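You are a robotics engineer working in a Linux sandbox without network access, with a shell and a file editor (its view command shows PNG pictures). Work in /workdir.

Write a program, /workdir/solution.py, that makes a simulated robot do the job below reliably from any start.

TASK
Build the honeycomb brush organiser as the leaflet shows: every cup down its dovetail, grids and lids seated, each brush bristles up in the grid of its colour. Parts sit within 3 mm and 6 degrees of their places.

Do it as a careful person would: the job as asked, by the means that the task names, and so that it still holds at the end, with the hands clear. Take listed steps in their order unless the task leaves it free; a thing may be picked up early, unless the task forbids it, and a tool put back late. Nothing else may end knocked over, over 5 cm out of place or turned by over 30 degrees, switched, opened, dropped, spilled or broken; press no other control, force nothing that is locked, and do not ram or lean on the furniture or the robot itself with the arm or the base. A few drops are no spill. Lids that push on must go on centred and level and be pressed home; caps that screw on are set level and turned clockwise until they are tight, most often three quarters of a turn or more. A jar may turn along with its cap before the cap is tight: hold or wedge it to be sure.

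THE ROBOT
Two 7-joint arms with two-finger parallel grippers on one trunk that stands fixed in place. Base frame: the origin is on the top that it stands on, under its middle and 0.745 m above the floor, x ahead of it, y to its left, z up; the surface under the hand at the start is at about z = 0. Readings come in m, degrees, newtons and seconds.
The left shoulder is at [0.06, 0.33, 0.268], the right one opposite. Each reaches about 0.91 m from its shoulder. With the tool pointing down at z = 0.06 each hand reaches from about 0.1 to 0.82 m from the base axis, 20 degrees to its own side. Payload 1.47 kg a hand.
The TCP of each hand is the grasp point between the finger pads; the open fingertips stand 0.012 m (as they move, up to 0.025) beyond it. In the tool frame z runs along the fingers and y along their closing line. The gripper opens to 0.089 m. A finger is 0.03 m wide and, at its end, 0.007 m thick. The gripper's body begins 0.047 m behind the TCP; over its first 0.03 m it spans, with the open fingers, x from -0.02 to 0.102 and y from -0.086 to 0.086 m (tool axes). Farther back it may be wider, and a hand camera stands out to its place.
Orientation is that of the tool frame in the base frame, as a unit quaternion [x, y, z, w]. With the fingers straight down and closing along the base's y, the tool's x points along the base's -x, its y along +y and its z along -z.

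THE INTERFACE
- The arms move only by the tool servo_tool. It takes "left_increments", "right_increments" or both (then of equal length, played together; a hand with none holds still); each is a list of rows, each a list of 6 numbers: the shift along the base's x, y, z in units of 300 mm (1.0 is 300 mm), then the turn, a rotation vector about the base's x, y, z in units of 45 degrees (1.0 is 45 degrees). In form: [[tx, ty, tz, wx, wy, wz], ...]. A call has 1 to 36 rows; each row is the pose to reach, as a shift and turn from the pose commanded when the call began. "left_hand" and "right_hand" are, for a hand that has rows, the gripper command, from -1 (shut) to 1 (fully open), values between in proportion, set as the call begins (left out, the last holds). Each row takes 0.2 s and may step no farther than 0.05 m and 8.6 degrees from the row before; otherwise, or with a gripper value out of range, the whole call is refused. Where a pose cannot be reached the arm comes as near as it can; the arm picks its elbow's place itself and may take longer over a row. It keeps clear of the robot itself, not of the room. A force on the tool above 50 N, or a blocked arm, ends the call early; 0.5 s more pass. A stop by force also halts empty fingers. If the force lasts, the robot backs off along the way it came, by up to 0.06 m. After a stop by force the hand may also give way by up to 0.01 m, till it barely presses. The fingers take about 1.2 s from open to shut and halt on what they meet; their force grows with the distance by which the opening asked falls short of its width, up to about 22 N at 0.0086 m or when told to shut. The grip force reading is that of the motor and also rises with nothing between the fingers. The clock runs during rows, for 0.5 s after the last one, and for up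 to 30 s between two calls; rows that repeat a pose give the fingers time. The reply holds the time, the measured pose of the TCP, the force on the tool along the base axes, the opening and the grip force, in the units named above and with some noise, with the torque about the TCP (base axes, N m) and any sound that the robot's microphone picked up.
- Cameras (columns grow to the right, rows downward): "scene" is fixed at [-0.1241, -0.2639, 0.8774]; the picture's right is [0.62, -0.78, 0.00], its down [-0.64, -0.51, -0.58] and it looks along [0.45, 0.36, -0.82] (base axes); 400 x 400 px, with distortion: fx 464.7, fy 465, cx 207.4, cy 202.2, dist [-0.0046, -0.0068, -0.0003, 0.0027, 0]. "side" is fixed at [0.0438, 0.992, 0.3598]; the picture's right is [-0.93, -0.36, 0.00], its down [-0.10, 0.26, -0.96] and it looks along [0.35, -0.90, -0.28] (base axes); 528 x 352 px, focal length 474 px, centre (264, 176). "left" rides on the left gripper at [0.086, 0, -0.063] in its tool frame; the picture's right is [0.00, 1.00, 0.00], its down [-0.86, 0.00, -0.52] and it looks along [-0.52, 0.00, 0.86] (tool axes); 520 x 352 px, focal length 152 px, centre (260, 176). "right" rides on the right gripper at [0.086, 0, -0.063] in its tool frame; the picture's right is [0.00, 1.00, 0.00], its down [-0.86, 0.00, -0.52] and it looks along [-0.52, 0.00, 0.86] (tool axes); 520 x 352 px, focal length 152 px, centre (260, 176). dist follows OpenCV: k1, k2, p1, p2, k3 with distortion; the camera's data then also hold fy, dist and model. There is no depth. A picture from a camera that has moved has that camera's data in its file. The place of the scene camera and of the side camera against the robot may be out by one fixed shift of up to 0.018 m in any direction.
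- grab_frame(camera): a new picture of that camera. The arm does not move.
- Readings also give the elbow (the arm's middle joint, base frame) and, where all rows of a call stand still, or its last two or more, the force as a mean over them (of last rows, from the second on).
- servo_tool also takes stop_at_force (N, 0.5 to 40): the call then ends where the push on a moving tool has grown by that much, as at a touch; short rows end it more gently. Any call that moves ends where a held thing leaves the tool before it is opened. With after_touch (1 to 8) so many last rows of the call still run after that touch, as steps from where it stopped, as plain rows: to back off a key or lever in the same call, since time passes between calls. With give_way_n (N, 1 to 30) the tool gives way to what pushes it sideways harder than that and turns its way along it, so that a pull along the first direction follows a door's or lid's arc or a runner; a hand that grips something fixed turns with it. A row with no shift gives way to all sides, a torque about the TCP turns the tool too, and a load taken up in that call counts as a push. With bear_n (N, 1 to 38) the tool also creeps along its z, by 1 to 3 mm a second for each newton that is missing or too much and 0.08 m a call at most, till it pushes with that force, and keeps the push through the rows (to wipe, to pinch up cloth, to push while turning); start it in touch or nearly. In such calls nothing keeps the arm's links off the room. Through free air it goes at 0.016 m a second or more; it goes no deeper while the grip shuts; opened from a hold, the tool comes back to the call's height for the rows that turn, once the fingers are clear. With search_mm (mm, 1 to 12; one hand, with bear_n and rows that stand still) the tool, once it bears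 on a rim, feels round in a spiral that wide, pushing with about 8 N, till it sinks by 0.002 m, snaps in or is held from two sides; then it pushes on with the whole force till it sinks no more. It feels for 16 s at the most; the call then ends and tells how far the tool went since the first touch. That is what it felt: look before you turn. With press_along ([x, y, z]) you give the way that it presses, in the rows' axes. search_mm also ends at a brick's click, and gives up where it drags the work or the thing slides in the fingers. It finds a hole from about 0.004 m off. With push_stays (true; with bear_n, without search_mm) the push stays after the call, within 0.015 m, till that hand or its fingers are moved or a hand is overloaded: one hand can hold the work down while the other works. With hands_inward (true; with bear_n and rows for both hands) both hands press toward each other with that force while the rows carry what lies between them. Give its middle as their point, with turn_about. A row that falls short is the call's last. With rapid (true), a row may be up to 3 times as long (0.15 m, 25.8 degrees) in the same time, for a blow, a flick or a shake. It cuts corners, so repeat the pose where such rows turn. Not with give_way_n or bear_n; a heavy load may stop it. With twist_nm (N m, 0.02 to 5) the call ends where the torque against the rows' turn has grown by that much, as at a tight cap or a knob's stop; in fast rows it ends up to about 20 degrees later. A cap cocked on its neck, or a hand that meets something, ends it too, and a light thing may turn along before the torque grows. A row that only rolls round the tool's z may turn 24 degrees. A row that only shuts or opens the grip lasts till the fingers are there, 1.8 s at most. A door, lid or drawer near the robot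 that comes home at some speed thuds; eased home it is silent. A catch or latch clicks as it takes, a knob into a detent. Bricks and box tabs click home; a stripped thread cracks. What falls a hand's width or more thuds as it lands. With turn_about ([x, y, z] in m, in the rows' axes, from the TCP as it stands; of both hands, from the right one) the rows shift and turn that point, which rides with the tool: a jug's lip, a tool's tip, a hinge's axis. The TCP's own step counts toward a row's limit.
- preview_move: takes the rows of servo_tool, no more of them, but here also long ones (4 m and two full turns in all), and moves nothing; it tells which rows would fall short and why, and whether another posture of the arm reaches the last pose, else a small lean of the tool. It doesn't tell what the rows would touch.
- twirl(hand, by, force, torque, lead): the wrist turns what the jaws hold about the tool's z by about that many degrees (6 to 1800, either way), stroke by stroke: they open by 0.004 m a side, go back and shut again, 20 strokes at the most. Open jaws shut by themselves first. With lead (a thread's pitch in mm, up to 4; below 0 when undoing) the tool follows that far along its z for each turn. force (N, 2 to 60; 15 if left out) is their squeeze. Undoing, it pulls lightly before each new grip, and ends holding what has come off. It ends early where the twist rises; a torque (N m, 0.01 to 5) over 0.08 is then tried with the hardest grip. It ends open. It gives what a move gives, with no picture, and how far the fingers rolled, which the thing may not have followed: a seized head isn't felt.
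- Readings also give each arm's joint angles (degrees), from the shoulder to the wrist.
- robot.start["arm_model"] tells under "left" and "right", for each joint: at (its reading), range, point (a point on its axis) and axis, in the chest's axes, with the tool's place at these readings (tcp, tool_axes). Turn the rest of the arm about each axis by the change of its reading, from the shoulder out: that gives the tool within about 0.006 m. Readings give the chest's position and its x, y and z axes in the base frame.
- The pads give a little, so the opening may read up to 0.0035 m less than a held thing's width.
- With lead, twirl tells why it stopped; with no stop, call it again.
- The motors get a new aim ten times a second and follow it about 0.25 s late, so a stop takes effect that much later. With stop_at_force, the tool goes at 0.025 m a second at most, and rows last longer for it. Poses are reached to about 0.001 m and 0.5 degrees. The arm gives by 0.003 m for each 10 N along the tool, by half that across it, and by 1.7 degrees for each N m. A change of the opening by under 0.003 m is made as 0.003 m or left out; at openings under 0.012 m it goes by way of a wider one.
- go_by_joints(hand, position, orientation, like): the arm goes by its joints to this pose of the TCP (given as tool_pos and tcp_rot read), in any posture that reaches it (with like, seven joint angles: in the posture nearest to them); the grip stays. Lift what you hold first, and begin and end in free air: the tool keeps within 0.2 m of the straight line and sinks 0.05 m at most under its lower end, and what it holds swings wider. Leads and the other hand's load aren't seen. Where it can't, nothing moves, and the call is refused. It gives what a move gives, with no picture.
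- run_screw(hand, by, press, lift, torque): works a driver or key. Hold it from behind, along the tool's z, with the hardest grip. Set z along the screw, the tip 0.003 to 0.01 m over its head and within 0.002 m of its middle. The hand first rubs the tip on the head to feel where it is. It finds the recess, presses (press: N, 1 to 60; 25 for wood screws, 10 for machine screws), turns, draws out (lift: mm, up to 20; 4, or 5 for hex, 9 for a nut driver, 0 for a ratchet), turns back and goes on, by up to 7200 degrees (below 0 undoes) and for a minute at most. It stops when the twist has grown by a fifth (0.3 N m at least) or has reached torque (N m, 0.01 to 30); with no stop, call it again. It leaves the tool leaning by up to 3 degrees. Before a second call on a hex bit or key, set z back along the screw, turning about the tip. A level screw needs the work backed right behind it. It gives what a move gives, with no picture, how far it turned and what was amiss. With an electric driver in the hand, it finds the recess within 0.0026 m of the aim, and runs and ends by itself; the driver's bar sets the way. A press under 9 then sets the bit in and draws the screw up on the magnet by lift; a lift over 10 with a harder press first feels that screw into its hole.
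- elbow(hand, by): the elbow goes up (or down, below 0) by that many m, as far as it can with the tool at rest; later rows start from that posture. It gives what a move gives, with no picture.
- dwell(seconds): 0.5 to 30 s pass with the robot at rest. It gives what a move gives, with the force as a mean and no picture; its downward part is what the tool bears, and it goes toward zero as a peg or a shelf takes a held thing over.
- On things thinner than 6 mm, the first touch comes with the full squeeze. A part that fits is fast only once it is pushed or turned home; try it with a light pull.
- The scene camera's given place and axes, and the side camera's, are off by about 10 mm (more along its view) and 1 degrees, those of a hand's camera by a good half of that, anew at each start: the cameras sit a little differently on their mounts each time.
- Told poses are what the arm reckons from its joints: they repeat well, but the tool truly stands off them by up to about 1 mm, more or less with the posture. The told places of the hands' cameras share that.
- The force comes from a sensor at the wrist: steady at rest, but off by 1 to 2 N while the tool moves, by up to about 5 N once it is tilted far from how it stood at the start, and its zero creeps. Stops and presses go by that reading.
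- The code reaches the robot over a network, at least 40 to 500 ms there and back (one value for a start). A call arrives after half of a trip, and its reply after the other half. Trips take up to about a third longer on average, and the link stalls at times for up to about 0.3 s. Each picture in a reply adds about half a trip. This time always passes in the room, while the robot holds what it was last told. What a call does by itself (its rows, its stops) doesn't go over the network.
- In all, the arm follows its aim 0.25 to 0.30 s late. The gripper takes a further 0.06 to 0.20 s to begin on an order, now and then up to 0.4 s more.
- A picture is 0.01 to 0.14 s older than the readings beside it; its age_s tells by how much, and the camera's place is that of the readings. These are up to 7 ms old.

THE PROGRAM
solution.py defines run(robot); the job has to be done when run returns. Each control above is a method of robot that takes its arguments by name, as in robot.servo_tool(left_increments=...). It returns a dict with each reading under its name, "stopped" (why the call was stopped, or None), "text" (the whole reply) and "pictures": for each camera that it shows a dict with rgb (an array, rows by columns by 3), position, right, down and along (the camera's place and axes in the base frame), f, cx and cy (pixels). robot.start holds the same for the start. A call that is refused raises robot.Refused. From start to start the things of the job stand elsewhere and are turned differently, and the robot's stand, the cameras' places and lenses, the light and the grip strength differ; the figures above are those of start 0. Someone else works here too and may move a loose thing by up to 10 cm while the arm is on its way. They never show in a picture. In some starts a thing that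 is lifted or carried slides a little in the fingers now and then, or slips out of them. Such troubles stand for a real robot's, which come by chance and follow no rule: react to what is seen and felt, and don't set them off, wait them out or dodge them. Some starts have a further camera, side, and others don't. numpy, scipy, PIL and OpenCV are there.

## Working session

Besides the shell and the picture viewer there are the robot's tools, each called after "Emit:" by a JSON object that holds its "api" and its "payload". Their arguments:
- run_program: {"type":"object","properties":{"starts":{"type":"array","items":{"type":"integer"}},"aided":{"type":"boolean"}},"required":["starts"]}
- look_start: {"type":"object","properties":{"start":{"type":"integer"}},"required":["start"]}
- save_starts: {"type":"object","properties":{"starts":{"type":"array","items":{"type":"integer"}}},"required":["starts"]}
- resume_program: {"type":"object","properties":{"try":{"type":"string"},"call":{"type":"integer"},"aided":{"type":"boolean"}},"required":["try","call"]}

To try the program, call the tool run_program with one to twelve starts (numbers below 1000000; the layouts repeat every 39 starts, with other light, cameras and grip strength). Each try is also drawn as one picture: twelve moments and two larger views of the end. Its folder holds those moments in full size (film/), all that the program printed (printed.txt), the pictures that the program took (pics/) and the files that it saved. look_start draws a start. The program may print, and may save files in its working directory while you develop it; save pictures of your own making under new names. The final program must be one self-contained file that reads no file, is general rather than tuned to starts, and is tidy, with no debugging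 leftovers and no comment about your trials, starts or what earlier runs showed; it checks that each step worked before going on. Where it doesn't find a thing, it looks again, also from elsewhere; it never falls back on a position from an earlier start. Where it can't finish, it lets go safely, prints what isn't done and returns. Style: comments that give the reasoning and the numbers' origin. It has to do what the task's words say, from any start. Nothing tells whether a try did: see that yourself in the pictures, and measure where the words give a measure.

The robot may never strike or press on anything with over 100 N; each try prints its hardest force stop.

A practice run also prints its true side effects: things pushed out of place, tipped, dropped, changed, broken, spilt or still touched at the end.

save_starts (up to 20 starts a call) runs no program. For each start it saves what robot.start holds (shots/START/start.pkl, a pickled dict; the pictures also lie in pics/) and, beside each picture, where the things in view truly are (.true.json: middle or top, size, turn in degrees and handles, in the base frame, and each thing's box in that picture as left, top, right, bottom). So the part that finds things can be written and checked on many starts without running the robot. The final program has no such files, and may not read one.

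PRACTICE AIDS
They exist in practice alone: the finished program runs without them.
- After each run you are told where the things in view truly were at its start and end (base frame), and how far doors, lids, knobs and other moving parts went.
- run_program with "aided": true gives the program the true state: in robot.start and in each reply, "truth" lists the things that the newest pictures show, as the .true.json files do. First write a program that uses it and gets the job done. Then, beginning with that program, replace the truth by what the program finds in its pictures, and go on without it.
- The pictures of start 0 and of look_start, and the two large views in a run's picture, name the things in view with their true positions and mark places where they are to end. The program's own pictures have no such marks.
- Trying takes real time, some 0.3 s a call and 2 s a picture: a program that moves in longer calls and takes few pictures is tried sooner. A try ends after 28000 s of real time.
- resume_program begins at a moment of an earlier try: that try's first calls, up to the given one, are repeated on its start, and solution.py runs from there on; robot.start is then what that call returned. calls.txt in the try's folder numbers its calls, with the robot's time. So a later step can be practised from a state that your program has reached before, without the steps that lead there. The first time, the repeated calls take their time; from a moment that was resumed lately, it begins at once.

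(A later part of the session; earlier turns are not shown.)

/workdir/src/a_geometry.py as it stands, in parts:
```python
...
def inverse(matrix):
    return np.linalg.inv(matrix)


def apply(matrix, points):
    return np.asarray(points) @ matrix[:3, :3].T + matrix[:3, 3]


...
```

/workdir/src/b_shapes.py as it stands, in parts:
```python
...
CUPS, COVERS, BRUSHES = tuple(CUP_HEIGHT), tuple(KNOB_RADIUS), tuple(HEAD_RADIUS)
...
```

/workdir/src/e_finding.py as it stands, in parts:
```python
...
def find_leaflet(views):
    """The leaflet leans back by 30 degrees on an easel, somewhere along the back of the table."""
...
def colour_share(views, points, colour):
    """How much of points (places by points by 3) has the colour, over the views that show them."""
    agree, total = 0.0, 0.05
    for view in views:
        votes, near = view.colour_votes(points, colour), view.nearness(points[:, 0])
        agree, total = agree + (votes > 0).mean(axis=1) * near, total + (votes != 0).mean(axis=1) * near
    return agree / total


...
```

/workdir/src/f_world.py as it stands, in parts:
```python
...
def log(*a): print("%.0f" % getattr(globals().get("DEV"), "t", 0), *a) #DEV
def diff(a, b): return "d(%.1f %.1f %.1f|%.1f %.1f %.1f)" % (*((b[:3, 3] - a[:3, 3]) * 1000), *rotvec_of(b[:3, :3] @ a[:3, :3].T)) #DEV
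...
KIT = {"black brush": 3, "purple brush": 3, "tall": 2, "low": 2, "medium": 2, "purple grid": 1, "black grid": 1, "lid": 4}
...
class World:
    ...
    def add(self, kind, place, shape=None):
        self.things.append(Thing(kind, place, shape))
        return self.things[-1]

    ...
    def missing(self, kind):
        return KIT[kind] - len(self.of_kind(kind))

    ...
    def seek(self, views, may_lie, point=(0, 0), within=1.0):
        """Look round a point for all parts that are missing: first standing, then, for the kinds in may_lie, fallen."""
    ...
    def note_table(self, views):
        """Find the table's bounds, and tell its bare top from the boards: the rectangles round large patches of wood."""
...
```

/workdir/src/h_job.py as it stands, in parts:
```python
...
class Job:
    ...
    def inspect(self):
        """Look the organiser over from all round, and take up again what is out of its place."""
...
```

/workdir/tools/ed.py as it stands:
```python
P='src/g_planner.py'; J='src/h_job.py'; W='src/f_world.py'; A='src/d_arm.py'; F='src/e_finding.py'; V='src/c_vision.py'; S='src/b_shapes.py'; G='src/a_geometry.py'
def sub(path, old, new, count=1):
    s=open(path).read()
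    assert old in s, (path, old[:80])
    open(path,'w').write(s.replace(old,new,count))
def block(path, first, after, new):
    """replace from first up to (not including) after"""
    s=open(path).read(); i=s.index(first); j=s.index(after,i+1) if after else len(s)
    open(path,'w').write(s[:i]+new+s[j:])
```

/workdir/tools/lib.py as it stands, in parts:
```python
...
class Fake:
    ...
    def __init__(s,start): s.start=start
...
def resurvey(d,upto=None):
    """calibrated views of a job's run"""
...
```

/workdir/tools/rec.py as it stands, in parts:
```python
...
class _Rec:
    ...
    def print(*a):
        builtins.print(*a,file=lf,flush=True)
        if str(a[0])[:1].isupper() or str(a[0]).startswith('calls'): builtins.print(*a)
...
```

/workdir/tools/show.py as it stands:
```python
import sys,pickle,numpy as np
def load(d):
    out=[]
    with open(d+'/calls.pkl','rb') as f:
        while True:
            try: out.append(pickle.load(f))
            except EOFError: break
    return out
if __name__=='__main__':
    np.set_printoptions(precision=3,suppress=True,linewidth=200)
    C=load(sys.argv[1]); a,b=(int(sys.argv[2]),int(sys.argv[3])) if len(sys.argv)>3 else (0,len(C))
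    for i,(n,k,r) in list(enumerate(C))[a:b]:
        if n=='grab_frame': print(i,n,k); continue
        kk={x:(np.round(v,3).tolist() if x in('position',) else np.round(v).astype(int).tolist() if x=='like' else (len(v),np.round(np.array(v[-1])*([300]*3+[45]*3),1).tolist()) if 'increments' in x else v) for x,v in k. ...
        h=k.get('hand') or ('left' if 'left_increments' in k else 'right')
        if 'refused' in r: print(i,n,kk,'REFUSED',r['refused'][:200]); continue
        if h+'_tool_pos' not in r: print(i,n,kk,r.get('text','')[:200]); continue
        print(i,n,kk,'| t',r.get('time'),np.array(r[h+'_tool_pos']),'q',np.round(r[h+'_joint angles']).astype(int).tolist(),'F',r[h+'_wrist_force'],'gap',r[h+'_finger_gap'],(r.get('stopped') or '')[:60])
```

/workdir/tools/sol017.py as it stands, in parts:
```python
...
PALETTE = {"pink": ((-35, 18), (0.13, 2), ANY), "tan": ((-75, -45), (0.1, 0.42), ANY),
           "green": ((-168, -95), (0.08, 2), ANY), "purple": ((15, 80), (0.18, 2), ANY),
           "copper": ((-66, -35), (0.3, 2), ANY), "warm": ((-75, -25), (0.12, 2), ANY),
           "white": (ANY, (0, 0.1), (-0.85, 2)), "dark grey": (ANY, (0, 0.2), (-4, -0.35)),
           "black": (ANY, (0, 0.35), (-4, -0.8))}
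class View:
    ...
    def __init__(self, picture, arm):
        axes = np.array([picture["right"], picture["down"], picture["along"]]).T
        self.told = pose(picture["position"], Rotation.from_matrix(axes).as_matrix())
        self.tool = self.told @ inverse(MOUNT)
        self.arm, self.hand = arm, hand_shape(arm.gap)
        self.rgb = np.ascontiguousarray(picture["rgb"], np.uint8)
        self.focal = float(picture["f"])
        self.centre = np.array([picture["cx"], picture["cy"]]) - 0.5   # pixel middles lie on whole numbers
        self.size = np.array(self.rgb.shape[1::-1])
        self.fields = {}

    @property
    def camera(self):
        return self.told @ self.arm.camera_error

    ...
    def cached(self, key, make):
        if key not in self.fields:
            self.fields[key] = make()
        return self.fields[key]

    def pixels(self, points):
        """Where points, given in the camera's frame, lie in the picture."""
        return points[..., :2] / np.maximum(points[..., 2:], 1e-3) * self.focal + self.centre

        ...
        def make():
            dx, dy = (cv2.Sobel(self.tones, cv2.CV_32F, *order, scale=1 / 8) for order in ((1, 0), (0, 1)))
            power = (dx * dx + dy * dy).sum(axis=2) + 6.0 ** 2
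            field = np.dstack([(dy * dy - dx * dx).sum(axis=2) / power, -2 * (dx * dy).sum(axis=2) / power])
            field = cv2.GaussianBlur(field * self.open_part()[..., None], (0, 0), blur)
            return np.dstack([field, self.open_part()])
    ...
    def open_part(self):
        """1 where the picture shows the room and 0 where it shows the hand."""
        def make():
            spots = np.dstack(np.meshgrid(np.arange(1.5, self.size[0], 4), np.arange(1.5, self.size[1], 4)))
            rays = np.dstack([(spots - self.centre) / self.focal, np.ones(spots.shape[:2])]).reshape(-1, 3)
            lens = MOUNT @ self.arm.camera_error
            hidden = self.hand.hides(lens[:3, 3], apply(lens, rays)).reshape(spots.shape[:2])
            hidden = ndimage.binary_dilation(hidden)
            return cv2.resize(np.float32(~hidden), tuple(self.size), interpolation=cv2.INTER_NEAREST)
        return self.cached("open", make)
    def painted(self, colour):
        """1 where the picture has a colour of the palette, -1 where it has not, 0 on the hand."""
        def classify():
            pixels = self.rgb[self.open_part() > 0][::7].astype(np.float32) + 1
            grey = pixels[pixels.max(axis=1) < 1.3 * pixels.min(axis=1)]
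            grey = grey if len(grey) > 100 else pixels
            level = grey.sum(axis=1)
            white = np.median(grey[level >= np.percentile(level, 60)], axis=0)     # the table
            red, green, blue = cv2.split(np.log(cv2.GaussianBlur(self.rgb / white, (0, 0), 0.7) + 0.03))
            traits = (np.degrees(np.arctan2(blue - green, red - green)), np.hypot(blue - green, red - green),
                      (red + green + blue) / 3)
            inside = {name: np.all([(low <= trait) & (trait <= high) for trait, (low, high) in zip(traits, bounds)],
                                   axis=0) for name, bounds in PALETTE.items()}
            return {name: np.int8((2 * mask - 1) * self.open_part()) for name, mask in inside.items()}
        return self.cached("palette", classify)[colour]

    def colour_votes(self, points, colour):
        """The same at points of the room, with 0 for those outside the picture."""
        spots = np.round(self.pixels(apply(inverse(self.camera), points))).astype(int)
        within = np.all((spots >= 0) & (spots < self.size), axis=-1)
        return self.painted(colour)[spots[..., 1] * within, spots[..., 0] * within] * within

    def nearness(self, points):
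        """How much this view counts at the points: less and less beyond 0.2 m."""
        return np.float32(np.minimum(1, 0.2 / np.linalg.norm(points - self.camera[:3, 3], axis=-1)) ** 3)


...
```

```bash
cd /workdir; cat /tmp/reseek.py; sed -n 60,172p src/f_world.py; grep -n "def resurvey" -A25 tools/lib.py
```

```text
from lib import *
import re,time
seen=set(); L=[]
for d in sorted(glob.glob('runs/0[23][0-9]_*'))[::-1]:
    if not os.path.exists(d+'/calls.pkl') or '028' in d or '026_' in d: continue
    s=int(d.split('start')[1])
    if s not in seen: seen.add(s); L.append(d)
for d in L[int(sys.argv[1])::2]:
    C,A,V,stand=resurvey(d); s=int(d.split('start')[1])%39
    txt=open(d+('/log.txt' if os.path.exists(d+'/log.txt') else '/printed.txt')).read()
    t=[int(m) for m in re.findall(r'^(\d+) calibrated right',txt,re.M)][0]
    V=[v for v in V if v.t<=t+1]; t0=time.process_time()
    W=World(); W.stand=W.add('stand',stand); W.add('leaflet',find_leaflet(V).pose); W.note_table(V); W.seek(V,CUPS+COVERS)
    T=list({(t['name'],tuple(t['centre'])):t for f in glob.glob('shots/%d/pics/*.true.json'%s) for t in json.load(open(f))['things']}.values())
    out=[]
    for th in W.loose():
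        c=[t for t in T if kind_of(t)==th.kind]; m=apply(th.pose,(.003 if th.kind in CUPS else 0,0,th.shape.middle[2]))
        t=min(c,key=lambda t:np.linalg.norm(m-t['centre']),default=None); e=np.linalg.norm(m-t['centre'])*1000 if t else 999
        if e>30 and len(c)<KIT[th.kind]:
            if tilt_of(th.pose)>5: out.append('?%s%s'%(th.kind,show(th.pose)))
        elif e>(7 if th.in_doubt else 4) or abs(tilt_of(th.pose)-t['tilt'])>4: out.append('%s%s e%.0f t%d'%(th.kind,show(th.pose),e,t['tilt']))
    print(d,'missing',[k for k in KIT if W.missing(k)],out,'cpu %.0f'%(time.process_time()-t0),flush=True)
        self.things = []
        self.stand = self.rack = None
        self.wall, self.table_end = NEAREST_WALL, TABLE[1][1]
        self.bare = np.zeros((0, 3))    # points of the table that neither a board nor the cloth covers
        self.boards = np.zeros((0, 3))  # points within the two boards on which the parts are laid out

    def add(self, kind, place, shape=None):
        self.things.append(Thing(kind, place, shape))
        return self.things[-1]

    def of_kind(self, *kinds):
        return [thing for thing in self.things if thing.kind in kinds]

    def loose(self, *kinds):
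        return [thing for thing in self.of_kind(*(kinds or KIT)) if not thing.slot]

    def built(self):
        return [thing for thing in self.things if thing.slot]

    def bodies(self, *but):
        return [(thing.shape, thing.pose) for thing in self.things if thing not in but]

    def missing(self, kind):
        return KIT[kind] - len(self.of_kind(kind))

    def astray(self, point):
        """How far a point is outside that part of the table which the hands work on, or too near to its end."""
        return np.linalg.norm(point[:2] - np.clip(point[:2], TABLE[0], (TABLE[1][0], self.table_end - 0.08)))

    def rules_out(self, kind, points):
        """Which points cannot be amid a loose part: those within other things and, for a flat cover, those in mid-air."""
        margin = 0.008 * (kind not in BRUSHES)
        out = np.any([thing.fills(points, margin) for thing in self.things if thing.kind != "rack" or margin], axis=0)
        if kind in COVERS:
            carriers = spatial.cKDTree(np.vstack([thing.skin for thing in self.things if thing.kind != "leaflet"]))
            out |= (points[:, 2] > BOARD_TOP + 0.032) & np.isinf(carriers.query(points, distance_upper_bound=0.03)[0])
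        return out

    def seek(self, views, may_lie, point=(0, 0), within=1.0):
        """Look round a point for all parts that are missing: first standing, then, for the kinds in may_lie, fallen."""
        corners = (0, TABLE[0][1]), (self.wall - 0.03, self.table_end)      # a dropped part may roll far
        low, high = (np.clip(np.add(point[:2], reach), *corners) for reach in (-within, within))
        known, fits = list(self.things), {kind: [] for kind in KIT}
        for fallen, kind in itertools.product((False, True), KIT):
            ruled_out = functools.partial(self.rules_out, kind)
            if self.missing(kind) and (kind in may_lie or not fallen):
                fits[kind] += [best_fit(kind, place, views, self.bodies())
                               for place in guesses(kind, fallen, views, low, high, ruled_out, 3 + 2 * self.missing(kind))]
            if DEBUG: fits[kind] and print(kind,fallen,' | '.join('%.2f %.2f %d %s%s'%(f.support,f.likeness,f.seen,show(f.pose),'X'*int(ruled_out(apply(f.pose,SHAPES[kind].middle)[None])[0])) for f in sorted(fits[kind],key=lambda f:-f.support)[:5])) #DEV
            for fit in sorted(fits[kind], key=lambda fit: -fit.support * np.sqrt(fit.likeness)):
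                # A weak fit is taken only once no fallen part explains the pictures better, and never for a
                # tipped cover: that shows so few edges that a board's corner may pass for it.
                tipped = kind in COVERS and tilt_of(fit.pose) > 40
                enough = (PLAUSIBLE + 0.02 if fallen and not tipped else FOUND) - 0.08 * (kind in BRUSHES)
                if (self.missing(kind) and fit.support > enough and fit.likeness > 0.45 and fit.seen > 25 + 35 * tipped
                        and not ruled_out(apply(fit.pose, SHAPES[kind].middle)[None])[0]):
                    self.add(kind, fit.pose)
            self.place_rack()
        # Now that it is known what hides what, fit them once more.
        for thing in self.of_kind(*KIT):
            if thing not in known:
                near, others = nearest(views, thing.middle, 6), self.bodies(thing)
                thing.pose = polished(thing.kind, thing.pose, near, others).pose
                if thing.kind in CUPS:
                    thing.weigh(near, others)

    def review(self, views):
        """Forget the loose parts that the views should show but do not."""
        for thing in self.loose():
            near = nearest(views, thing.middle, 4, 0.33)
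            fit = refine(fitting_shape(thing.kind), thing.pose, near, self.bodies(thing), spans=NARROW)
            if fit.seen > 40 and fit.support < REFUTED:
                self.things.remove(thing)

    def track_stand(self, views, search_round=False):
        """Follow the stand and all that is built on it. Tells whether the views bear it out.

        Cups swivel in their dovetails by up to 7 degrees, so the hub alone counts where enough of it shows.
        """
        built, stand = self.built(), self.stand
        whole = Compound([(thing.shape, inverse(stand.pose) @ thing.pose) for thing in built])

        def move_to(place):
            change = (like_turn(place, stand.pose) if len(built) == 1 else place) @ inverse(stand.pose)
            for thing in built:
                thing.pose = change @ thing.pose

        if search_round:
            fit = find_moved(whole, stand.pose, views, self.bodies(*built))
            if not fit:
                return False
            move_to(fit.pose)
        hub = refine(STAND, stand.pose, views, self.bodies(stand), (2, 2, 0.01, 0.01, 0.01, 2))
        log("hub %.2f %d" % (hub.support, hub.seen), diff(stand.pose, hub.pose)) #DEV
        if hub.seen > 50 and hub.support > FOUND:
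            move_to(hub.pose)
            return True
        fit = refine(whole, stand.pose, views, self.bodies(*built), (2, 2, 0.01, 0.01, 0.01, 0.01))
        log("whole %.2f %d" % (fit.support, fit.seen), diff(stand.pose, fit.pose)) #DEV
        if fit.seen < 40:       # too little of it shows to tell
            return True
        if fit.support > PLAUSIBLE and gap_between(fit.pose, stand.pose)[0] > 0.0015:    # more than the cups' play explains
            move_to(fit.pose)
        return fit.support > REFUTED

    def note_table(self, views):
        """Find the table's bounds, and tell its bare top from the boards: the rectangles round large patches of wood."""
        # The back edge, along the wall, shows on either side of the leaflet; the left end, behind the boards.
        edges = [find_table_edge(views, (0.62, y), (0.84, y)) for y in (-0.25, 0.57)]
        self.wall = min((edge[0] for edge in edges if edge is not None), default=NEAREST_WALL)
        edge = find_table_edge(views, (0.58, 0.62), (0.58, 0.96))
        self.table_end = TABLE[1][1] if edge is None else edge[1]
        places = lattice((*TABLE[0], 0), (*TABLE[1], 0), 0.01)
72:def resurvey(d,upto=None):
73-    """calibrated views of a job's run"""
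74-    C,A,V=replay(d); S=np.array([t for t in C[0][2]['truth'] if 'stand' in t['name']][0]['centre'])*[1,1,0] if 'truth' in C[0][2] else None
75-    import re
76-    for l in open(d+('/log.txt' if os.path.exists(d+'/log.txt') else '/printed.txt')):
77-        m=re.search(r'calibrated (\w+) .*\((.*) y(.*) t0\) d\((.*)\|(.*)\)',l)
78-        if m:
79-            A[m[1]].camera_error=nudge([*map(float,m[4].split()),*map(float,m[5].split())])
80-            if m[1]=='left': stand=like_turn(upright([*map(float,m[2].split())],float(m[3])),spin(z=-90))
81-    t=0
82-    for i,(n,k,r) in enumerate(C):
83-        t=r.get('time',t)
84-        for v in V:
85-            if v.n==i: v.t=t
86-    return C,A,[v for v in V if v.n>0],stand
87-def job_at(d,t):
88-    """the job's state at the last picture before time t"""
89-    C=load(d); J=Job(Fake(C[0][2])); last=None
90-    for n,k,r in C:
91-        if r.get('time',0)>t: break
92-        if 'left_tool_pos' in r:
93-            for a in J.arms: a.take(r); a.aim=a.tool
94-        if 'snap' in r: last=(k['camera'],r['snap']); [a for a in J.arms if a.name==k['camera']][0].camera_error=r['snap']['err']
95-    name,s=last; W=J.world; J.busy=arm=[a for a in J.arms if a.name==name][0]
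96-    for k,p,b in s['things']:
97-        th=W.add(k,p); th.built=b; th.votes-=30; th.votes[0,0]=0
```

```bash
cd /workdir; cat > /tmp/prof.py <<'EOF'
from lib import *
import re,time,cProfile,pstats,resource
for d in sys.argv[1:]:
    C,A,V,stand=resurvey(d)
    txt=open(d+'/log.txt').read()
    t=[int(m) for m in re.findall(r'^(\d+) calibrated right',txt,re.M)][0]
    V=[v for v in V if v.t<=t+1]; t0=time.process_time(); w0=time.time()
    pr=cProfile.Profile(); pr.enable()
    W=World(); W.stand=W.add('stand',stand); W.add('leaflet',find_leaflet(V).pose); t1=time.process_time(); W.note_table(V); t2=time.process_time(); W.seek(V,CUPS+COVERS)
    pr.disable()
    print(d,len(V),'leaflet %.1f table %.1f seek %.1f wall-clock %.1f'%(t1-t0,t2-t1,time.process_time()-t2,time.time()-w0),[k for k in KIT if W.missing(k)],'maxrss MB',resource.getrusage(0).ru_maxrss//1024,flush=True)
pstats.Stats(pr).sort_stats('cumulative').print_stats(28)
EOF
./py /tmp/prof.py runs/030_start100 runs/030_start62 runs/030_start87 2>&1 | cut -c1-150 | head -60; free -m; nproc
```

```text
runs/030_start100 22 leaflet 4.3 table 0.5 seek 54.6 wall-clock 58.0 [] maxrss MB 382
runs/030_start62 22 leaflet 3.9 table 0.5 seek 52.6 wall-clock 55.4 [] maxrss MB 451
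runs/030_start87 22 leaflet 3.7 table 0.5 seek 48.9 wall-clock 51.1 [] maxrss MB 451
         10706214 function calls (10705806 primitive calls) in 51.131 seconds

   Ordered by: cumulative time
   List reduced from 420 to 28 due to restriction <28>

   ncalls  tottime  percall  cumtime  percall filename:lineno(function)
        1    0.001    0.001   47.766   47.766 /workdir/src/f_world.py:98(seek)
        9    0.003    0.000   37.688    4.188 /workdir/src/e_finding.py:151(guesses)
        7    0.128    0.018   36.425    5.204 /workdir/src/e_finding.py:158(body_guesses)
       48    0.185    0.004   22.320    0.465 /workdir/src/e_finding.py:125(colour_share)
     3820    3.560    0.001   19.708    0.005 /workdir/src/c_vision.py:153(colour_votes)
       92    0.291    0.003   18.043    0.196 /workdir/src/c_vision.py:243(search)
    25092    6.318    0.000   15.299    0.001 /workdir/src/c_vision.py:225(sweep)
      357    0.012    0.000    9.188    0.026 /workdir/src/c_vision.py:216(refine)
       60    0.002    0.000    8.753    0.146 /workdir/src/e_finding.py:238(best_fit)
   191697    7.770    0.000    7.790    0.000 /workdir/src/a_geometry.py:82(apply)
   526031    7.789    0.000    7.789    0.000 {method 'reduce' of 'numpy.ufunc' objects}
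    65753    5.980    0.000    5.980    0.000 {remap}
       78    0.005    0.000    5.516    0.071 /workdir/src/e_finding.py:227(polished)
    35931    4.609    0.000    4.609    0.000 /workdir/src/c_vision.py:58(pixels)
      357    0.376    0.001    4.560    0.013 /workdir/src/c_vision.py:172(adjust)
     4412    0.030    0.000    4.369    0.001 /workdir/src/c_vision.py:83(visible_edges)
     4983    1.002    0.000    3.931    0.001 /workdir/src/c_vision.py:62(shows)
    13533    1.215    0.000    3.457    0.000 /workdir/src/c_vision.py:87(match)
      729    0.026    0.000    3.023    0.004 /workdir/src/c_vision.py:199(judge)
        1    0.000    0.000    2.868    2.868 /workdir/src/e_finding.py:79(find_leaflet)
    24578    0.409    0.000    2.438    0.000 /workdir/src/e_finding.py:174(marks_for)
    39345    1.762    0.000    2.242    0.000 /workdir/src/b_shapes.py:113(hides)
     2306    0.006    0.000    2.005    0.001 {method 'mean' of 'numpy.ndarray' objects}
   100368    1.563    0.000    1.563    0.000 /workdir/src/c_vision.py:233(<genexpr>)
    13533    0.063    0.000    1.432    0.000 {built-in method builtins.sum}


               total        used        free      shared  buff/cache   available
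Mem:            3984         377        3401          13         445        3607
Swap:              0           0           0
2
```

```bash
cd /workdir; grep -n "blur\|painted\|open_part\|colour_votes\|colour_share\|nearness(" src/*.py | grep -v "^src/c_vision.py:2[0-9]:" | cut -c1-170; sed -n 78,86p src/a_geometry.py; sed -n 1,18p src/c_vision.py; sed -n 1,75p src/d_arm.py; sed -n 56,60p src/f_world.py; grep -n "World(" src/*.py tools/*.py; sed -n 95,126p src/h_job.py
```

```text
src/c_vision.py:16:def with_even_blur(rgb):
src/c_vision.py:17:    """A picture smoothed against grain, or sharpened, to a blur of 0.75 pixels; lenses range from 0.3 to 1.1.
src/c_vision.py:19:    Its own blur shows in how much a further one flattens its strongest edges.
src/c_vision.py:51:        return self.cached("tones", lambda: 16 * np.sqrt(with_even_blur(self.rgb) + 8))
src/c_vision.py:116:    def edge_field(self, blur):
src/c_vision.py:117:        """Edge directions, as doubled angles so that dark to light equals light to dark, spread by blur."""
src/c_vision.py:122:            field = cv2.GaussianBlur(field * self.open_part()[..., None], (0, 0), blur)
src/c_vision.py:123:            return np.dstack([field, self.open_part()])
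src/c_vision.py:124:        return self.cached(("edges", blur), make)
src/c_vision.py:126:    def open_part(self):
src/c_vision.py:137:    def painted(self, colour):
src/c_vision.py:140:            pixels = self.rgb[self.open_part() > 0][::7].astype(np.float32) + 1
src/c_vision.py:150:            return {name: np.int8((2 * mask - 1) * self.open_part()) for name, mask in inside.items()}
src/c_vision.py:153:    def colour_votes(self, points, colour):
src/c_vision.py:157:        return self.painted(colour)[spots[..., 1] * within, spots[..., 0] * within] * within
src/c_vision.py:159:    def nearness(self, points):
src/c_vision.py:225:def sweep(view, marks, places, blur):
src/c_vision.py:238:    found = cv2.remap(view.edge_field(blur), x * view.focal + centre[0], y * view.focal + centre[1], cv2.INTER_LINEAR)
src/c_vision.py:243:def search(marks_for, turns, places, views, blur=1.5):
src/c_vision.py:250:    nearness = [view.nearness(places) for view in views]
src/c_vision.py:257:                agreement, weight = sweep(view, marks, places, blur)
src/e_finding.py:74:    ranked = sorted(views, key=lambda view: -view.nearness(point))
src/e_finding.py:76:            and view.colour_votes(point, "white")][:most]
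src/e_finding.py:125:def colour_share(views, points, colour):
src/e_finding.py:129:        votes, near = view.colour_votes(points, colour), view.nearness(points[:, 0])
src/e_finding.py:141:            votes = np.concatenate([view.colour_votes(points, colour)[view.shows(points, others)] for view in views])
src/e_finding.py:166:            places = places[colour_share(views, places[:, None] + points - UP * anchor, colour) > 0.45 * GLINT.get(colour, 1)]
src/e_finding.py:194:        places = places[colour_share(views, places[:, None], colour) > (0.6 if fallen else 0.4)]
src/e_finding.py:200:                rods = rods[colour_share(views, (rods[:, :3] + along * rods[:, 3:])[:, None], shade) > 0.4]
src/e_finding.py:208:                score, total = score + agreement * view.nearness(rods[:, :3]), total + weight * view.nearness(rods[:, :3])
src/e_finding.py:271:    return np.clip(50 * (0.77 - middle / rim), -12, 12) * np.sqrt(view.nearness(points[0]))
src/f_world.py:173:        self.bare = places[(colour_share(views, places[:, None], "white") > 0.7) & (places[:, 1] < self.table_end)]
src/f_world.py:175:        wood = places[colour_share(views, places[:, None], "warm") > 0.5]
src/f_world.py:182:        self.boards = places[covered & (colour_share(views, places[:, None], "white") < 0.7)] - UP * 0.002
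def inverse(matrix):
    return np.linalg.inv(matrix)


def apply(matrix, points):
    return np.asarray(points) @ matrix[:3, :3].T + matrix[:3, 3]


def gap_between(a, b):


# ----------------------------------------------------------------------------
# Vision: a thing is found by laying its shape over the edges in the pictures.
# ----------------------------------------------------------------------------
# Colours against the table's white, in logarithms so that shade changes only the last trait:
# the range of hue (0 is red, 90 blue), of its strength, and of lightness.
ANY = (-180, 180)
PALETTE = {"pink": ((-35, 18), (0.13, 2), ANY), "tan": ((-75, -45), (0.1, 0.42), ANY),
           "green": ((-168, -95), (0.08, 2), ANY), "purple": ((15, 80), (0.18, 2), ANY),
           "copper": ((-66, -35), (0.3, 2), ANY), "warm": ((-75, -25), (0.12, 2), ANY),
           "white": (ANY, (0, 0.1), (-0.85, 2)), "dark grey": (ANY, (0, 0.2), (-4, -0.35)),
           "black": (ANY, (0, 0.35), (-4, -0.8))}


def with_even_blur(rgb):
    """A picture smoothed against grain, or sharpened, to a blur of 0.75 pixels; lenses range from 0.3 to 1.1.



# ----------------------------------------------------------------------------
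# The arms.
# ----------------------------------------------------------------------------
class Setback(Exception):
    """A step did not work; the job looks again and tries anew."""


class Unreachable(Setback):
    """The arm cannot get there in the posture chosen."""


class Blocked(Unreachable):
    """The arm has met something on its way."""


def hand_pose(place, camera_side, pitch=0.0):
    """The tool pointing down, its camera toward the heading camera_side; pitch lifts the camera's side."""
    return pose(place, rotation((0, 0, camera_side)) @ rotation((180, 0, 0)) @ rotation((0, pitch, 0)))


def between(a, b, share):
    return pose(a[:3, 3] + (b[:3, 3] - a[:3, 3]) * share,
                rotation(rotvec_of(b[:3, :3] @ a[:3, :3].T) * share) @ a[:3, :3])


class Arm:
    def __init__(self, robot, name):
        self.robot, self.name = robot, name
        model = robot.start["arm_model"][name]
        chest = pose(robot.start["chest position"], np.array(robot.start["chest axes"]).T)
        self.zero, self.limits = np.array(model["at"]), np.array(model["range"])
        self.points = apply(chest, model["point"])
        self.axes = np.array([unit(chest[:3, :3] @ axis) for axis in model["axis"]])
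        self.home = chest @ pose(model["tcp"], Rotation.from_matrix(np.array(model["tool_axes"]).T).as_matrix())
        self.shoulder = self.points[0]
        self.camera_error = np.eye(4)
        self.held = self.grasp = None
        self.take(robot.start)
        self.aim = self.tool

    def take(self, reply):
        self.tool = pose(reply[self.name + "_tool_pos"], Rotation.from_quat(reply[self.name + "_tcp_rot"]).as_matrix())
        self.joints = np.array(reply[self.name + "_joint angles"], float)
        self.gap = reply[self.name + "_finger_gap"]
        self.force = np.array(reply[self.name + "_wrist_force"]) #DEV
        return reply["stopped"]

    # Kinematics, used to choose postures and to foresee where the links pass.
    def forward(self, joints):
        """The tool's pose, and a point on each joint's axis with that axis."""
        turn, offset, points, axes = np.eye(3), np.zeros(3), [], []
        for point, axis, angle in zip(self.points, self.axes, joints - self.zero):
            points.append(turn @ point + offset)
            axes.append(turn @ axis)
            turn = turn @ rotation(axis * angle)
            offset = points[-1] - turn @ point
        return pose(offset, turn) @ self.home, np.array(points), np.array(axes)

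    def links(self, joints):
        """The tool's pose, and points along the middle of foot and upper arm, and of forearm and wrist."""
        tool, points, axes = self.forward(joints)
        forearm = points[4] + axes[4] * (axes[4] @ (points[3] - points[4]))
        return (tool, np.vstack([np.linspace(self.shoulder * (1, 1, 0), self.shoulder, 8), np.linspace(*points[1:3], 8)]),
                np.vstack([points[3], np.linspace(forearm, points[4], 8), tool[:3, 3] - np.outer((0.2, 0.25), tool[:3, 2])]))

    def solve(self, goal, joints):
        """Joint angles near the given ones that reach goal, with the third (the elbow's swing) kept."""
        joints, free = np.array(joints, float), [0, 1, 3, 4, 5, 6]
        for _ in range(25):
            tool, points, axes = self.forward(joints)
            turn = cv2.Rodrigues(goal[:3, :3] @ tool[:3, :3].T)[0].ravel()
            error = np.concatenate([goal[:3, 3] - tool[:3, 3], 0.2 * turn])     # a radian counts as 0.2 m
            if np.linalg.norm(error) < 3e-4:


class World:
    def __init__(self):
        self.things = []
src/h_job.py:107:        self.world = World()
tools/dry.py:7:    W=World()
tools/sol017.py:1598:        self.world = World()

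# ----------------------------------------------------------------------------
# The job.
# ----------------------------------------------------------------------------
TRIES = 9           # for one slot; putting a part down to take it anew counts as one
ROUNDS = 3          # of building and inspecting
TOUCH = 5           # N: well above the 1 to 2 N by which the reading is off in motion


class Job:
    def __init__(self, robot):
        self.arms = [Arm(robot, "left"), Arm(robot, "right")]
        self.world = World()
        self.planner = Planner(self.world, self.arms)
        self.busy = self.arms[1]    # the one arm that is not at rest
        self.steps, self.doubtful = [], []
        self.scans = 0
        self.lost_at = None         # where a part was last known that has gone from there

    # Getting about.
    def use(self, arm):
        if arm is not self.busy:
            self.travel(self.planner.rests[self.busy])
            self.busy = arm

    def move(self, arm, goal, near):
        """Swing the arm to goal, in a posture near the given one."""
        self.use(arm)
        joints = arm.solve(goal, near)
        stops = arm.allows(joints) and self.planner.route(arm, goal, joints)
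        log("travel", arm.name, show(goal), np.round(joints).astype(int).tolist() if stops else None, stops and len(stops)) #DEV
        if not stops:
```

```bash
cd /workdir; grep -n "search(\|sweep(" src/*.py | cut -c1-200; sed -n 1,78p src/e_finding.py; sed -n 75,175p src/d_arm.py
```

```text
src/c_vision.py:225:def sweep(view, marks, places, blur):
src/c_vision.py:243:def search(marks_for, turns, places, views, blur=1.5):
src/c_vision.py:257:                agreement, weight = sweep(view, marks, places, blur)
src/e_finding.py:24:    scores, turns = search(lambda view, turn: HUB_MARKS, SIXTH_TURNS, places, views, 1.0)
src/e_finding.py:36:    scores, best = search(lambda view, turn: marks[::len(marks) // 200 + 1], turns, places, views, 1.0)
src/e_finding.py:83:    scores, best = search(lambda view, turn: shape.marks[::2], turns, places, views)
src/e_finding.py:94:    scores, _ = search(lambda view, turn: marks, turns, places, views)
src/e_finding.py:180:        scores, best = search(marks_for, turns, places, nearest(views, middle, 4))
src/e_finding.py:207:                agreement, weight = sweep(view, marks, rods[:, :3], 1.0)
src/e_finding.py:288:    scores, best = search(marks_for, turns, places, [view], 1.0)


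# ----------------------------------------------------------------------------
# Finding the stand, and on it the true place of a hand's camera.
# ----------------------------------------------------------------------------
STAND = SHAPES["stand"]
HUB_MARKS = STAND.marks[STAND.marks[:, 2] > HUB_TOP - 1e-4]
SIXTH_TURNS = [rotation((0, 0, yaw)) for yaw in range(0, 60, 10)]
# The support of a true fit lies between 0.45 and 0.9. That of a false one is about 0.25, and up to 0.5 as a search's best.
REFUTED, PLAUSIBLE, FOUND = 0.35, 0.4, 0.55
GLINT = {"warm": 0.65, "copper": 0.75}      # knobs and ferrules glint, and show their colour in only this share of views


def like_turn(place, model, period=60):
    """Of a symmetric thing's equal poses, the one turned most like the model."""
    turn = bearing(place[:3, :3].T @ model[:3, 0])
    return place @ spin(z=turn - wrap(turn, period))


def find_stand(views, middle, radius, others=(), slack=(8, 8, 8, 1, 1, 8)):
    """The stand within radius of middle, or None. By default it may seem sunk or aslant, as it
    does to a camera that is not yet calibrated."""
    places = lattice((-radius, -radius, 0), (radius, radius, 0), 0.0025) + (*middle[:2], 0)
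    scores, turns = search(lambda view, turn: HUB_MARKS, SIXTH_TURNS, places, views, 1.0)
    fits = [refine(STAND, pose(places[k], SIXTH_TURNS[turns[k]]), views, others, slack, WIDE + NARROW)
            for k in peaks(scores, places, 0.015, 2 + int(radius / 0.02))]
    return max((fit for fit in fits if fit.support > FOUND and fit.seen > 30), key=lambda fit: fit.support, default=None)


def find_moved(shape, place, views, others):
    """The stand with what is built on it, within 0.12 m and 60 degrees of place; or None."""
    places = lattice((-0.12, -0.12, 0), (0.12, 0.12, 0), 0.003) + place[:3, 3]
    turns = [rotation((0, 0, yaw)) @ place[:3, :3] for yaw in range(-60, 61, 5)]
    marks = shape.edges(UP)
    marks = marks[(marks[:, 2] > 0.05) & (np.abs(marks[:, 5]) < 0.1) & ~shape.hides(UP, marks[:, :3])]     # the rims
    scores, best = search(lambda view, turn: marks[::len(marks) // 200 + 1], turns, places, views, 1.0)
    fits = [refine(shape, pose(places[k], turns[best[k]]), views, others, ON_TABLE) for k in peaks(scores, places, 0.015, 6)]
    return max((fit for fit in fits if fit.support > FOUND - 0.1), key=lambda fit: fit.support, default=None)


def calibrate(arm, sightings, stand, stand_slack):
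    """Find how the camera sits on its mount from (view, the stand's pose by that view alone).

    Gives the fit of the stand, which may shift and turn on the table by about stand_slack.
    """
    slack = np.array([6, 6, 12, 0.7, 0.7, 0.7, stand_slack, stand_slack, stand_slack])   # the mounts' stated scatter
    corners = np.array([(*corner, z) for corner in hexagon(FLAT)[::2] for z in (PLATE_TOP, HUB_TOP)])
    seen = [apply(inverse(view.camera) @ like_turn(place, stand), corners) for view, place in sightings]
    views = [view for view, _ in sightings]

    def moved(x):
        return stand @ nudge((x[6], x[7], 0, 0, 0, x[8]))

    def misfit(x):
        gaps = [apply(view.told @ nudge(x), points) - apply(moved(x), corners) for view, points in zip(views, seen)]
        return np.concatenate([np.ravel(gaps) / 0.002, x / slack])

    # First make the single sightings agree, which brings the edges within reach; then fit the edges.
    rough = optimize.least_squares(misfit, np.zeros(9), loss="soft_l1").x
    for spans in (WIDE, NARROW):
        arm.camera_error = nudge(rough)
        terms = [(view, view.visible_edges(STAND, moved(rough)),
                  lambda x, told=view.told: inverse(told @ nudge(rough + x)) @ moved(rough + x)) for view in views]
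        rough = rough + adjust(terms, slack, spans)
    arm.camera_error = nudge(rough)
    return judge(STAND, moved(rough), views)


# ----------------------------------------------------------------------------
# Finding the other things.
# ----------------------------------------------------------------------------
def nearest(views, point, most, within=0.42):
    """The views that have point in the picture from close by."""
    ranked = sorted(views, key=lambda view: -view.nearness(point))
    return [view for view in ranked if np.linalg.norm(view.camera[:3, 3] - point) < within
            and view.colour_votes(point, "white")][:most]


            if np.linalg.norm(error) < 3e-4:
                return joints
            jacobian = np.vstack([np.cross(axes, tool[:3, 3] - points).T, 0.2 * axes.T])[:, free]
            step = np.degrees(jacobian.T @ np.linalg.solve(jacobian @ jacobian.T + 1e-5 * np.eye(6), error))
            joints[free] += step * min(1, 30 / np.abs(step).max())
        return None

    def allows(self, joints):
        return (joints is not None and np.all(joints > self.limits[:, 0] + 4) and np.all(joints < self.limits[:, 1] - 4)
                and joints[3] > 35)     # the elbow well short of straight

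    @property
    def turned_over(self):
        return self.joints[5] < 0

    def postures(self, goal, over=False):
        """Postures that reach goal, elbow up first, then swung aside. With the wrist turned over,
        the arm reaches closest to its own foot."""
        wrist = goal[:3, 3] - 0.247 * goal[:3, 2] - self.shoulder
        if np.linalg.norm(wrist) > 0.72:
            return
        sense, out = np.sign(self.axes[0, 2]), bearing(wrist)
        roll = -sense * (bearing(turn_onto(goal[:3, 2], -UP) @ goal[:3, 0]) - out)
        for swing in (45, -45, 20, -20) if over else (0, 25, -25, 55, -55):
            joints = self.solve(goal, [sense * out, -20, swing, 130, 180 * over, 70 - 140 * over, roll + 180 * over])
            if joints is not None and self.allows(wrap(joints)) and wrap(joints[5]) * (1 - 2 * over) > 12:
                yield wrap(joints)

    # Motion.
    def rows(self, poses):
        return [[*((p[:3, 3] - self.aim[:3, 3]) / 0.3), *(rotvec_of(p[:3, :3] @ self.aim[:3, :3].T) / 45)]
                for p in poses]

    def servo(self, poses, **options):
        try:
            stopped = self.take(self.robot.servo_tool(**{self.name + "_increments": self.rows(poses)}, **options))
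        except self.robot.Refused as refusal:
            raise Setback("the %s hand's move was refused: %s" % (self.name, refusal))
        # After a stop, or short of its aim, the robot counts the next rows from about where the tool is.
        distance, angle = gap_between(self.tool, poses[-1])
        self.aim = self.tool if stopped or distance > 0.002 or angle > 1.5 else poses[-1]
        return stopped

    def line(self, goal, speed):
        distance, angle = gap_between(self.aim, goal)
        count = int(np.clip(np.ceil(max(distance / (0.2 * speed), angle / 7)), 1, 35))
        return [between(self.aim, goal, k / count) for k in range(1, count + 1)]

    def glide(self, goal, speed=0.15):
        """Go straight through free air and come to rest."""
        for _ in range(3):
            if self.servo(self.line(goal, speed) + [goal]):
                raise Setback("the %s hand was stopped on its way" % self.name)
            if self.aim is goal:
                return
        raise Unreachable("the %s hand falls short of its goal" % self.name)

    def settle(self, goal):
        """Go to a goal close by, and make good what the tool rests off it."""
        for _ in range(2):
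            if gap_between(self.tool, goal)[0] > 0.0004:
                self.aim = self.tool
                self.glide(goal, 0.03)

    def probe(self, goal, force, speed=0.025, **options):
        """Go straight until the push has grown by force. Gives the distance left to go."""
        start = self.aim
        if self.servo(self.line(goal, speed), stop_at_force=force, **options) and not options:
            # After a touch the next rows count from the line, as far along as the tool got.
            way = goal[:3, 3] - start[:3, 3]
            self.aim = between(start, goal, (self.tool[:3, 3] - start[:3, 3]) @ way / (way @ way))
        return gap_between(self.tool, goal)[0]

    def can_follow(self, poses):
        return "would fall short" not in self.robot.preview_move(**{self.name + "_increments": self.rows(poses)})["text"]

    def swing(self, goal, joints, splits=2):
        """Go by the joints into a chosen posture; if the robot finds no way, in two halves."""
        try:
            reply = self.robot.go_by_joints(hand=self.name, position=goal[:3, 3].tolist(), like=joints.tolist(),
                                            orientation=Rotation.from_matrix(goal[:3, :3]).as_quat().tolist())
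        except self.robot.Refused as refusal:
            if not splits:
                raise Unreachable("the %s arm cannot swing there: %s" % (self.name, refusal))
            halfway = (self.joints + joints) / 2
            self.swing(self.forward(halfway)[0], halfway, splits - 1)
            return self.swing(goal, joints, splits - 1)
        stopped = self.take(reply)
        self.aim = self.tool if stopped or gap_between(self.tool, goal)[0] > 0.003 else goal
        if stopped and "left the tool" in stopped:
            raise Setback("the %s hand has lost its part" % self.name)
        if stopped:
            raise Blocked("the %s arm was stopped in its swing" % self.name)

    def set_gap(self, width):
        self.servo([self.aim], **{self.name + "_hand": float(np.clip(2 * width / FULL_OPENING - 1, -1, 1))})

    def look(self):
        # The tool rests up to 1 mm off its aim. Counting the next rows from where it is cancels that.
        self.aim = self.tool
        return View(self.robot.grab_frame(camera=self.name)["pictures"][self.name], self)
```

```bash
cd /workdir; rm -rf src_bak_030; cp -r src src_bak_030; cat > /tmp/same.py <<'EOF'
from lib import *
import re,time,resource,pickle,gc,inspect
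out={}
for d in sys.argv[2:]:
    C,A,V,stand=resurvey(d); del C
    t=[int(m) for m in re.findall(r'^(\d+) calibrated right',open(d+'/log.txt').read(),re.M)][0]
    V=[v for v in V if v.t<=t+1]; t0=time.process_time(); gaps=[t0]
    W=World(lambda: gaps.append(time.process_time())) if len(inspect.signature(World).parameters) else World()
    W.stand=W.add('stand',stand); W.add('leaflet',find_leaflet(V).pose); W.note_table(V); W.seek(V,CUPS+COVERS); gaps.append(time.process_time())
    out[d]=[(t.kind,t.pose) for t in W.things]
    print(d,'cpu %.1f longest silence %.1f'%(gaps[-1]-t0,np.diff(gaps).max()),[k for k in KIT if W.missing(k)],'maxrss',resource.getrusage(0).ru_maxrss//1024,flush=True)
    del V,A,W; gc.collect()
pickle.dump(out,open(sys.argv[1],'wb'))
EOF
R="runs/030_start100 runs/030_start103 runs/030_start143 runs/030_start87"; ./py /tmp/same.py /tmp/old.pk $R
./py - <<'EOF'
from ed import *
sub(V, '''        self.fields = {}
''', '''        self.fields, self.blur = {}, None
''')
sub(V, '''        return self.cached(("edges", blur), make)
''', '''        if blur != self.blur:       # at 2 MB apiece, only the last one asked for is kept
            self.fields["edges"], self.blur = make(), blur
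        return self.fields["edges"]
''')
sub(V, '''cv2.resize(np.float32(~hidden), ''', '''cv2.resize(np.uint8(~hidden), ''')
sub(V, '''    def painted(self, colour):
        """1 where the picture has a colour of the palette, -1 where it has not, 0 on the hand."""
''', '''    def colours(self):
        """For each pixel, one bit for each colour of the palette that it has; -1 on the hand."""
''')
sub(V, '''            inside = {name: np.all([(low <= trait) & (trait <= high) for trait, (low, high) in zip(traits, bounds)],
                                   axis=0) for name, bounds in PALETTE.items()}
            return {name: np.int8((2 * mask - 1) * self.open_part()) for name, mask in inside.items()}
        return self.cached("palette", classify)[colour]
''', '''            bits = sum(np.all([(low <= trait) & (trait <= high) for trait, (low, high) in zip(traits, bounds)], axis=0) * 2 ** k
                       for k, bounds in enumerate(PALETTE.values()))
            return np.int16(np.where(self.open_part(), bits, -1))
        return self.cached("colours", classify)
''')
sub(V, '''        """The same at points of the room, with 0 for those outside the picture."""
        spots = np.round(self.pixels(apply(inverse(self.camera), points))).astype(int)
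        within = np.all((spots >= 0) & (spots < self.size), axis=-1)
        return self.painted(colour)[spots[..., 1] * within, spots[..., 0] * within] * within
''', '''        """At points of the room: 1 where the picture has the colour, -1 where it has not, 0 on the hand or outside."""
        back = np.float32(inverse(self.camera))
        x, y, z = back[:3, :3] @ np.asarray(points, np.float32).reshape(-1, 3).T + back[:3, 3:]
        scale = self.focal / np.maximum(z, 1e-3)
        column, row = (np.int32(np.rint(offset * scale + centre)) for offset, centre in zip((x, y), np.float32(self.centre)))
        within = (column >= 0) & (column < self.size[0]) & (row >= 0) & (row < self.size[1])
        bits = self.colours()[row * within, column * within]
        votes = 2 * (bits >> list(PALETTE).index(colour) & 1) - 1
        return (votes * (within & (bits >= 0))).reshape(np.shape(points)[:-1])
''')
sub(V, '''        return np.float32(np.minimum(1, 0.2 / np.linalg.norm(points - self.camera[:3, 3], axis=-1)) ** 3)
''', '''        rays = np.float32(points - self.camera[:3, 3])
        return np.minimum(1, 0.2 ** 2 / np.einsum("...i,...i", rays, rays)) ** 1.5
''')
sub(F, '''    agree, total = 0.0, 0.05
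    for view in views:
        votes, near = view.colour_votes(points, colour), view.nearness(points[:, 0])
        agree, total = agree + (votes > 0).mean(axis=1) * near, total + (votes != 0).mean(axis=1) * near
''', '''    agree, total, points = 0.0, 0.05, np.ascontiguousarray(points.swapaxes(0, 1), np.float32)
    for view in views:
        votes, near = view.colour_votes(points, colour), view.nearness(points[0])
        agree, total = agree + (votes > 0).mean(axis=0) * near, total + (votes != 0).mean(axis=0) * near
''')
sub(W, '''    def __init__(self):
        self.things = []
        self.stand = self.rack = None
''', '''    def __init__(self, keep_link):
        self.keep_link = keep_link      # a short call, so that the link to the robot is not silent through a long search
        self.things = []
        self.stand = self.rack = None
''')
sub(W, '''            if self.missing(kind) and (kind in may_lie or not fallen):
''', '''            if self.missing(kind) and (kind in may_lie or not fallen):
                self.keep_link()
''')
sub(J, '''        self.world = World()
''', '''        self.world = World(functools.partial(robot.dwell, seconds=0.5))
''')
EOF
sed -i 's/W=World()/W=World(lambda:None)/' tools/dry.py /tmp/reseek.py; grep -n "World()" tools/*.py | grep -v sol017
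./py /tmp/same.py /tmp/new.pk $R
./py - <<'EOF'
import pickle,numpy as np
a,b=(pickle.load(open('/tmp/%s.pk'%n,'rb')) for n in('old','new'))
for d in a: print(d,len(a[d]),len(b[d]),max(min(np.abs(p-q).max() for l,q in b[d] if l==k) for k,p in a[d]))
EOF
```

```text
runs/030_start100 cpu 54.4 longest silence 54.4 [] maxrss 381
runs/030_start103 cpu 57.6 longest silence 57.6 [] maxrss 384
runs/030_start143 cpu 38.9 longest silence 38.9 [] maxrss 384
runs/030_start87 cpu 48.2 longest silence 48.2 [] maxrss 384
runs/030_start100 cpu 38.9 longest silence 13.4 [] maxrss 267
runs/030_start103 cpu 40.7 longest silence 14.3 [] maxrss 279
runs/030_start143 cpu 27.0 longest silence 7.6 [] maxrss 279
runs/030_start87 cpu 36.2 longest silence 11.9 [] maxrss 279
runs/030_start100 21 21 0.0
runs/030_start103 21 21 0.0
runs/030_start143 21 21 0.0
runs/030_start87 21 21 0.0
```

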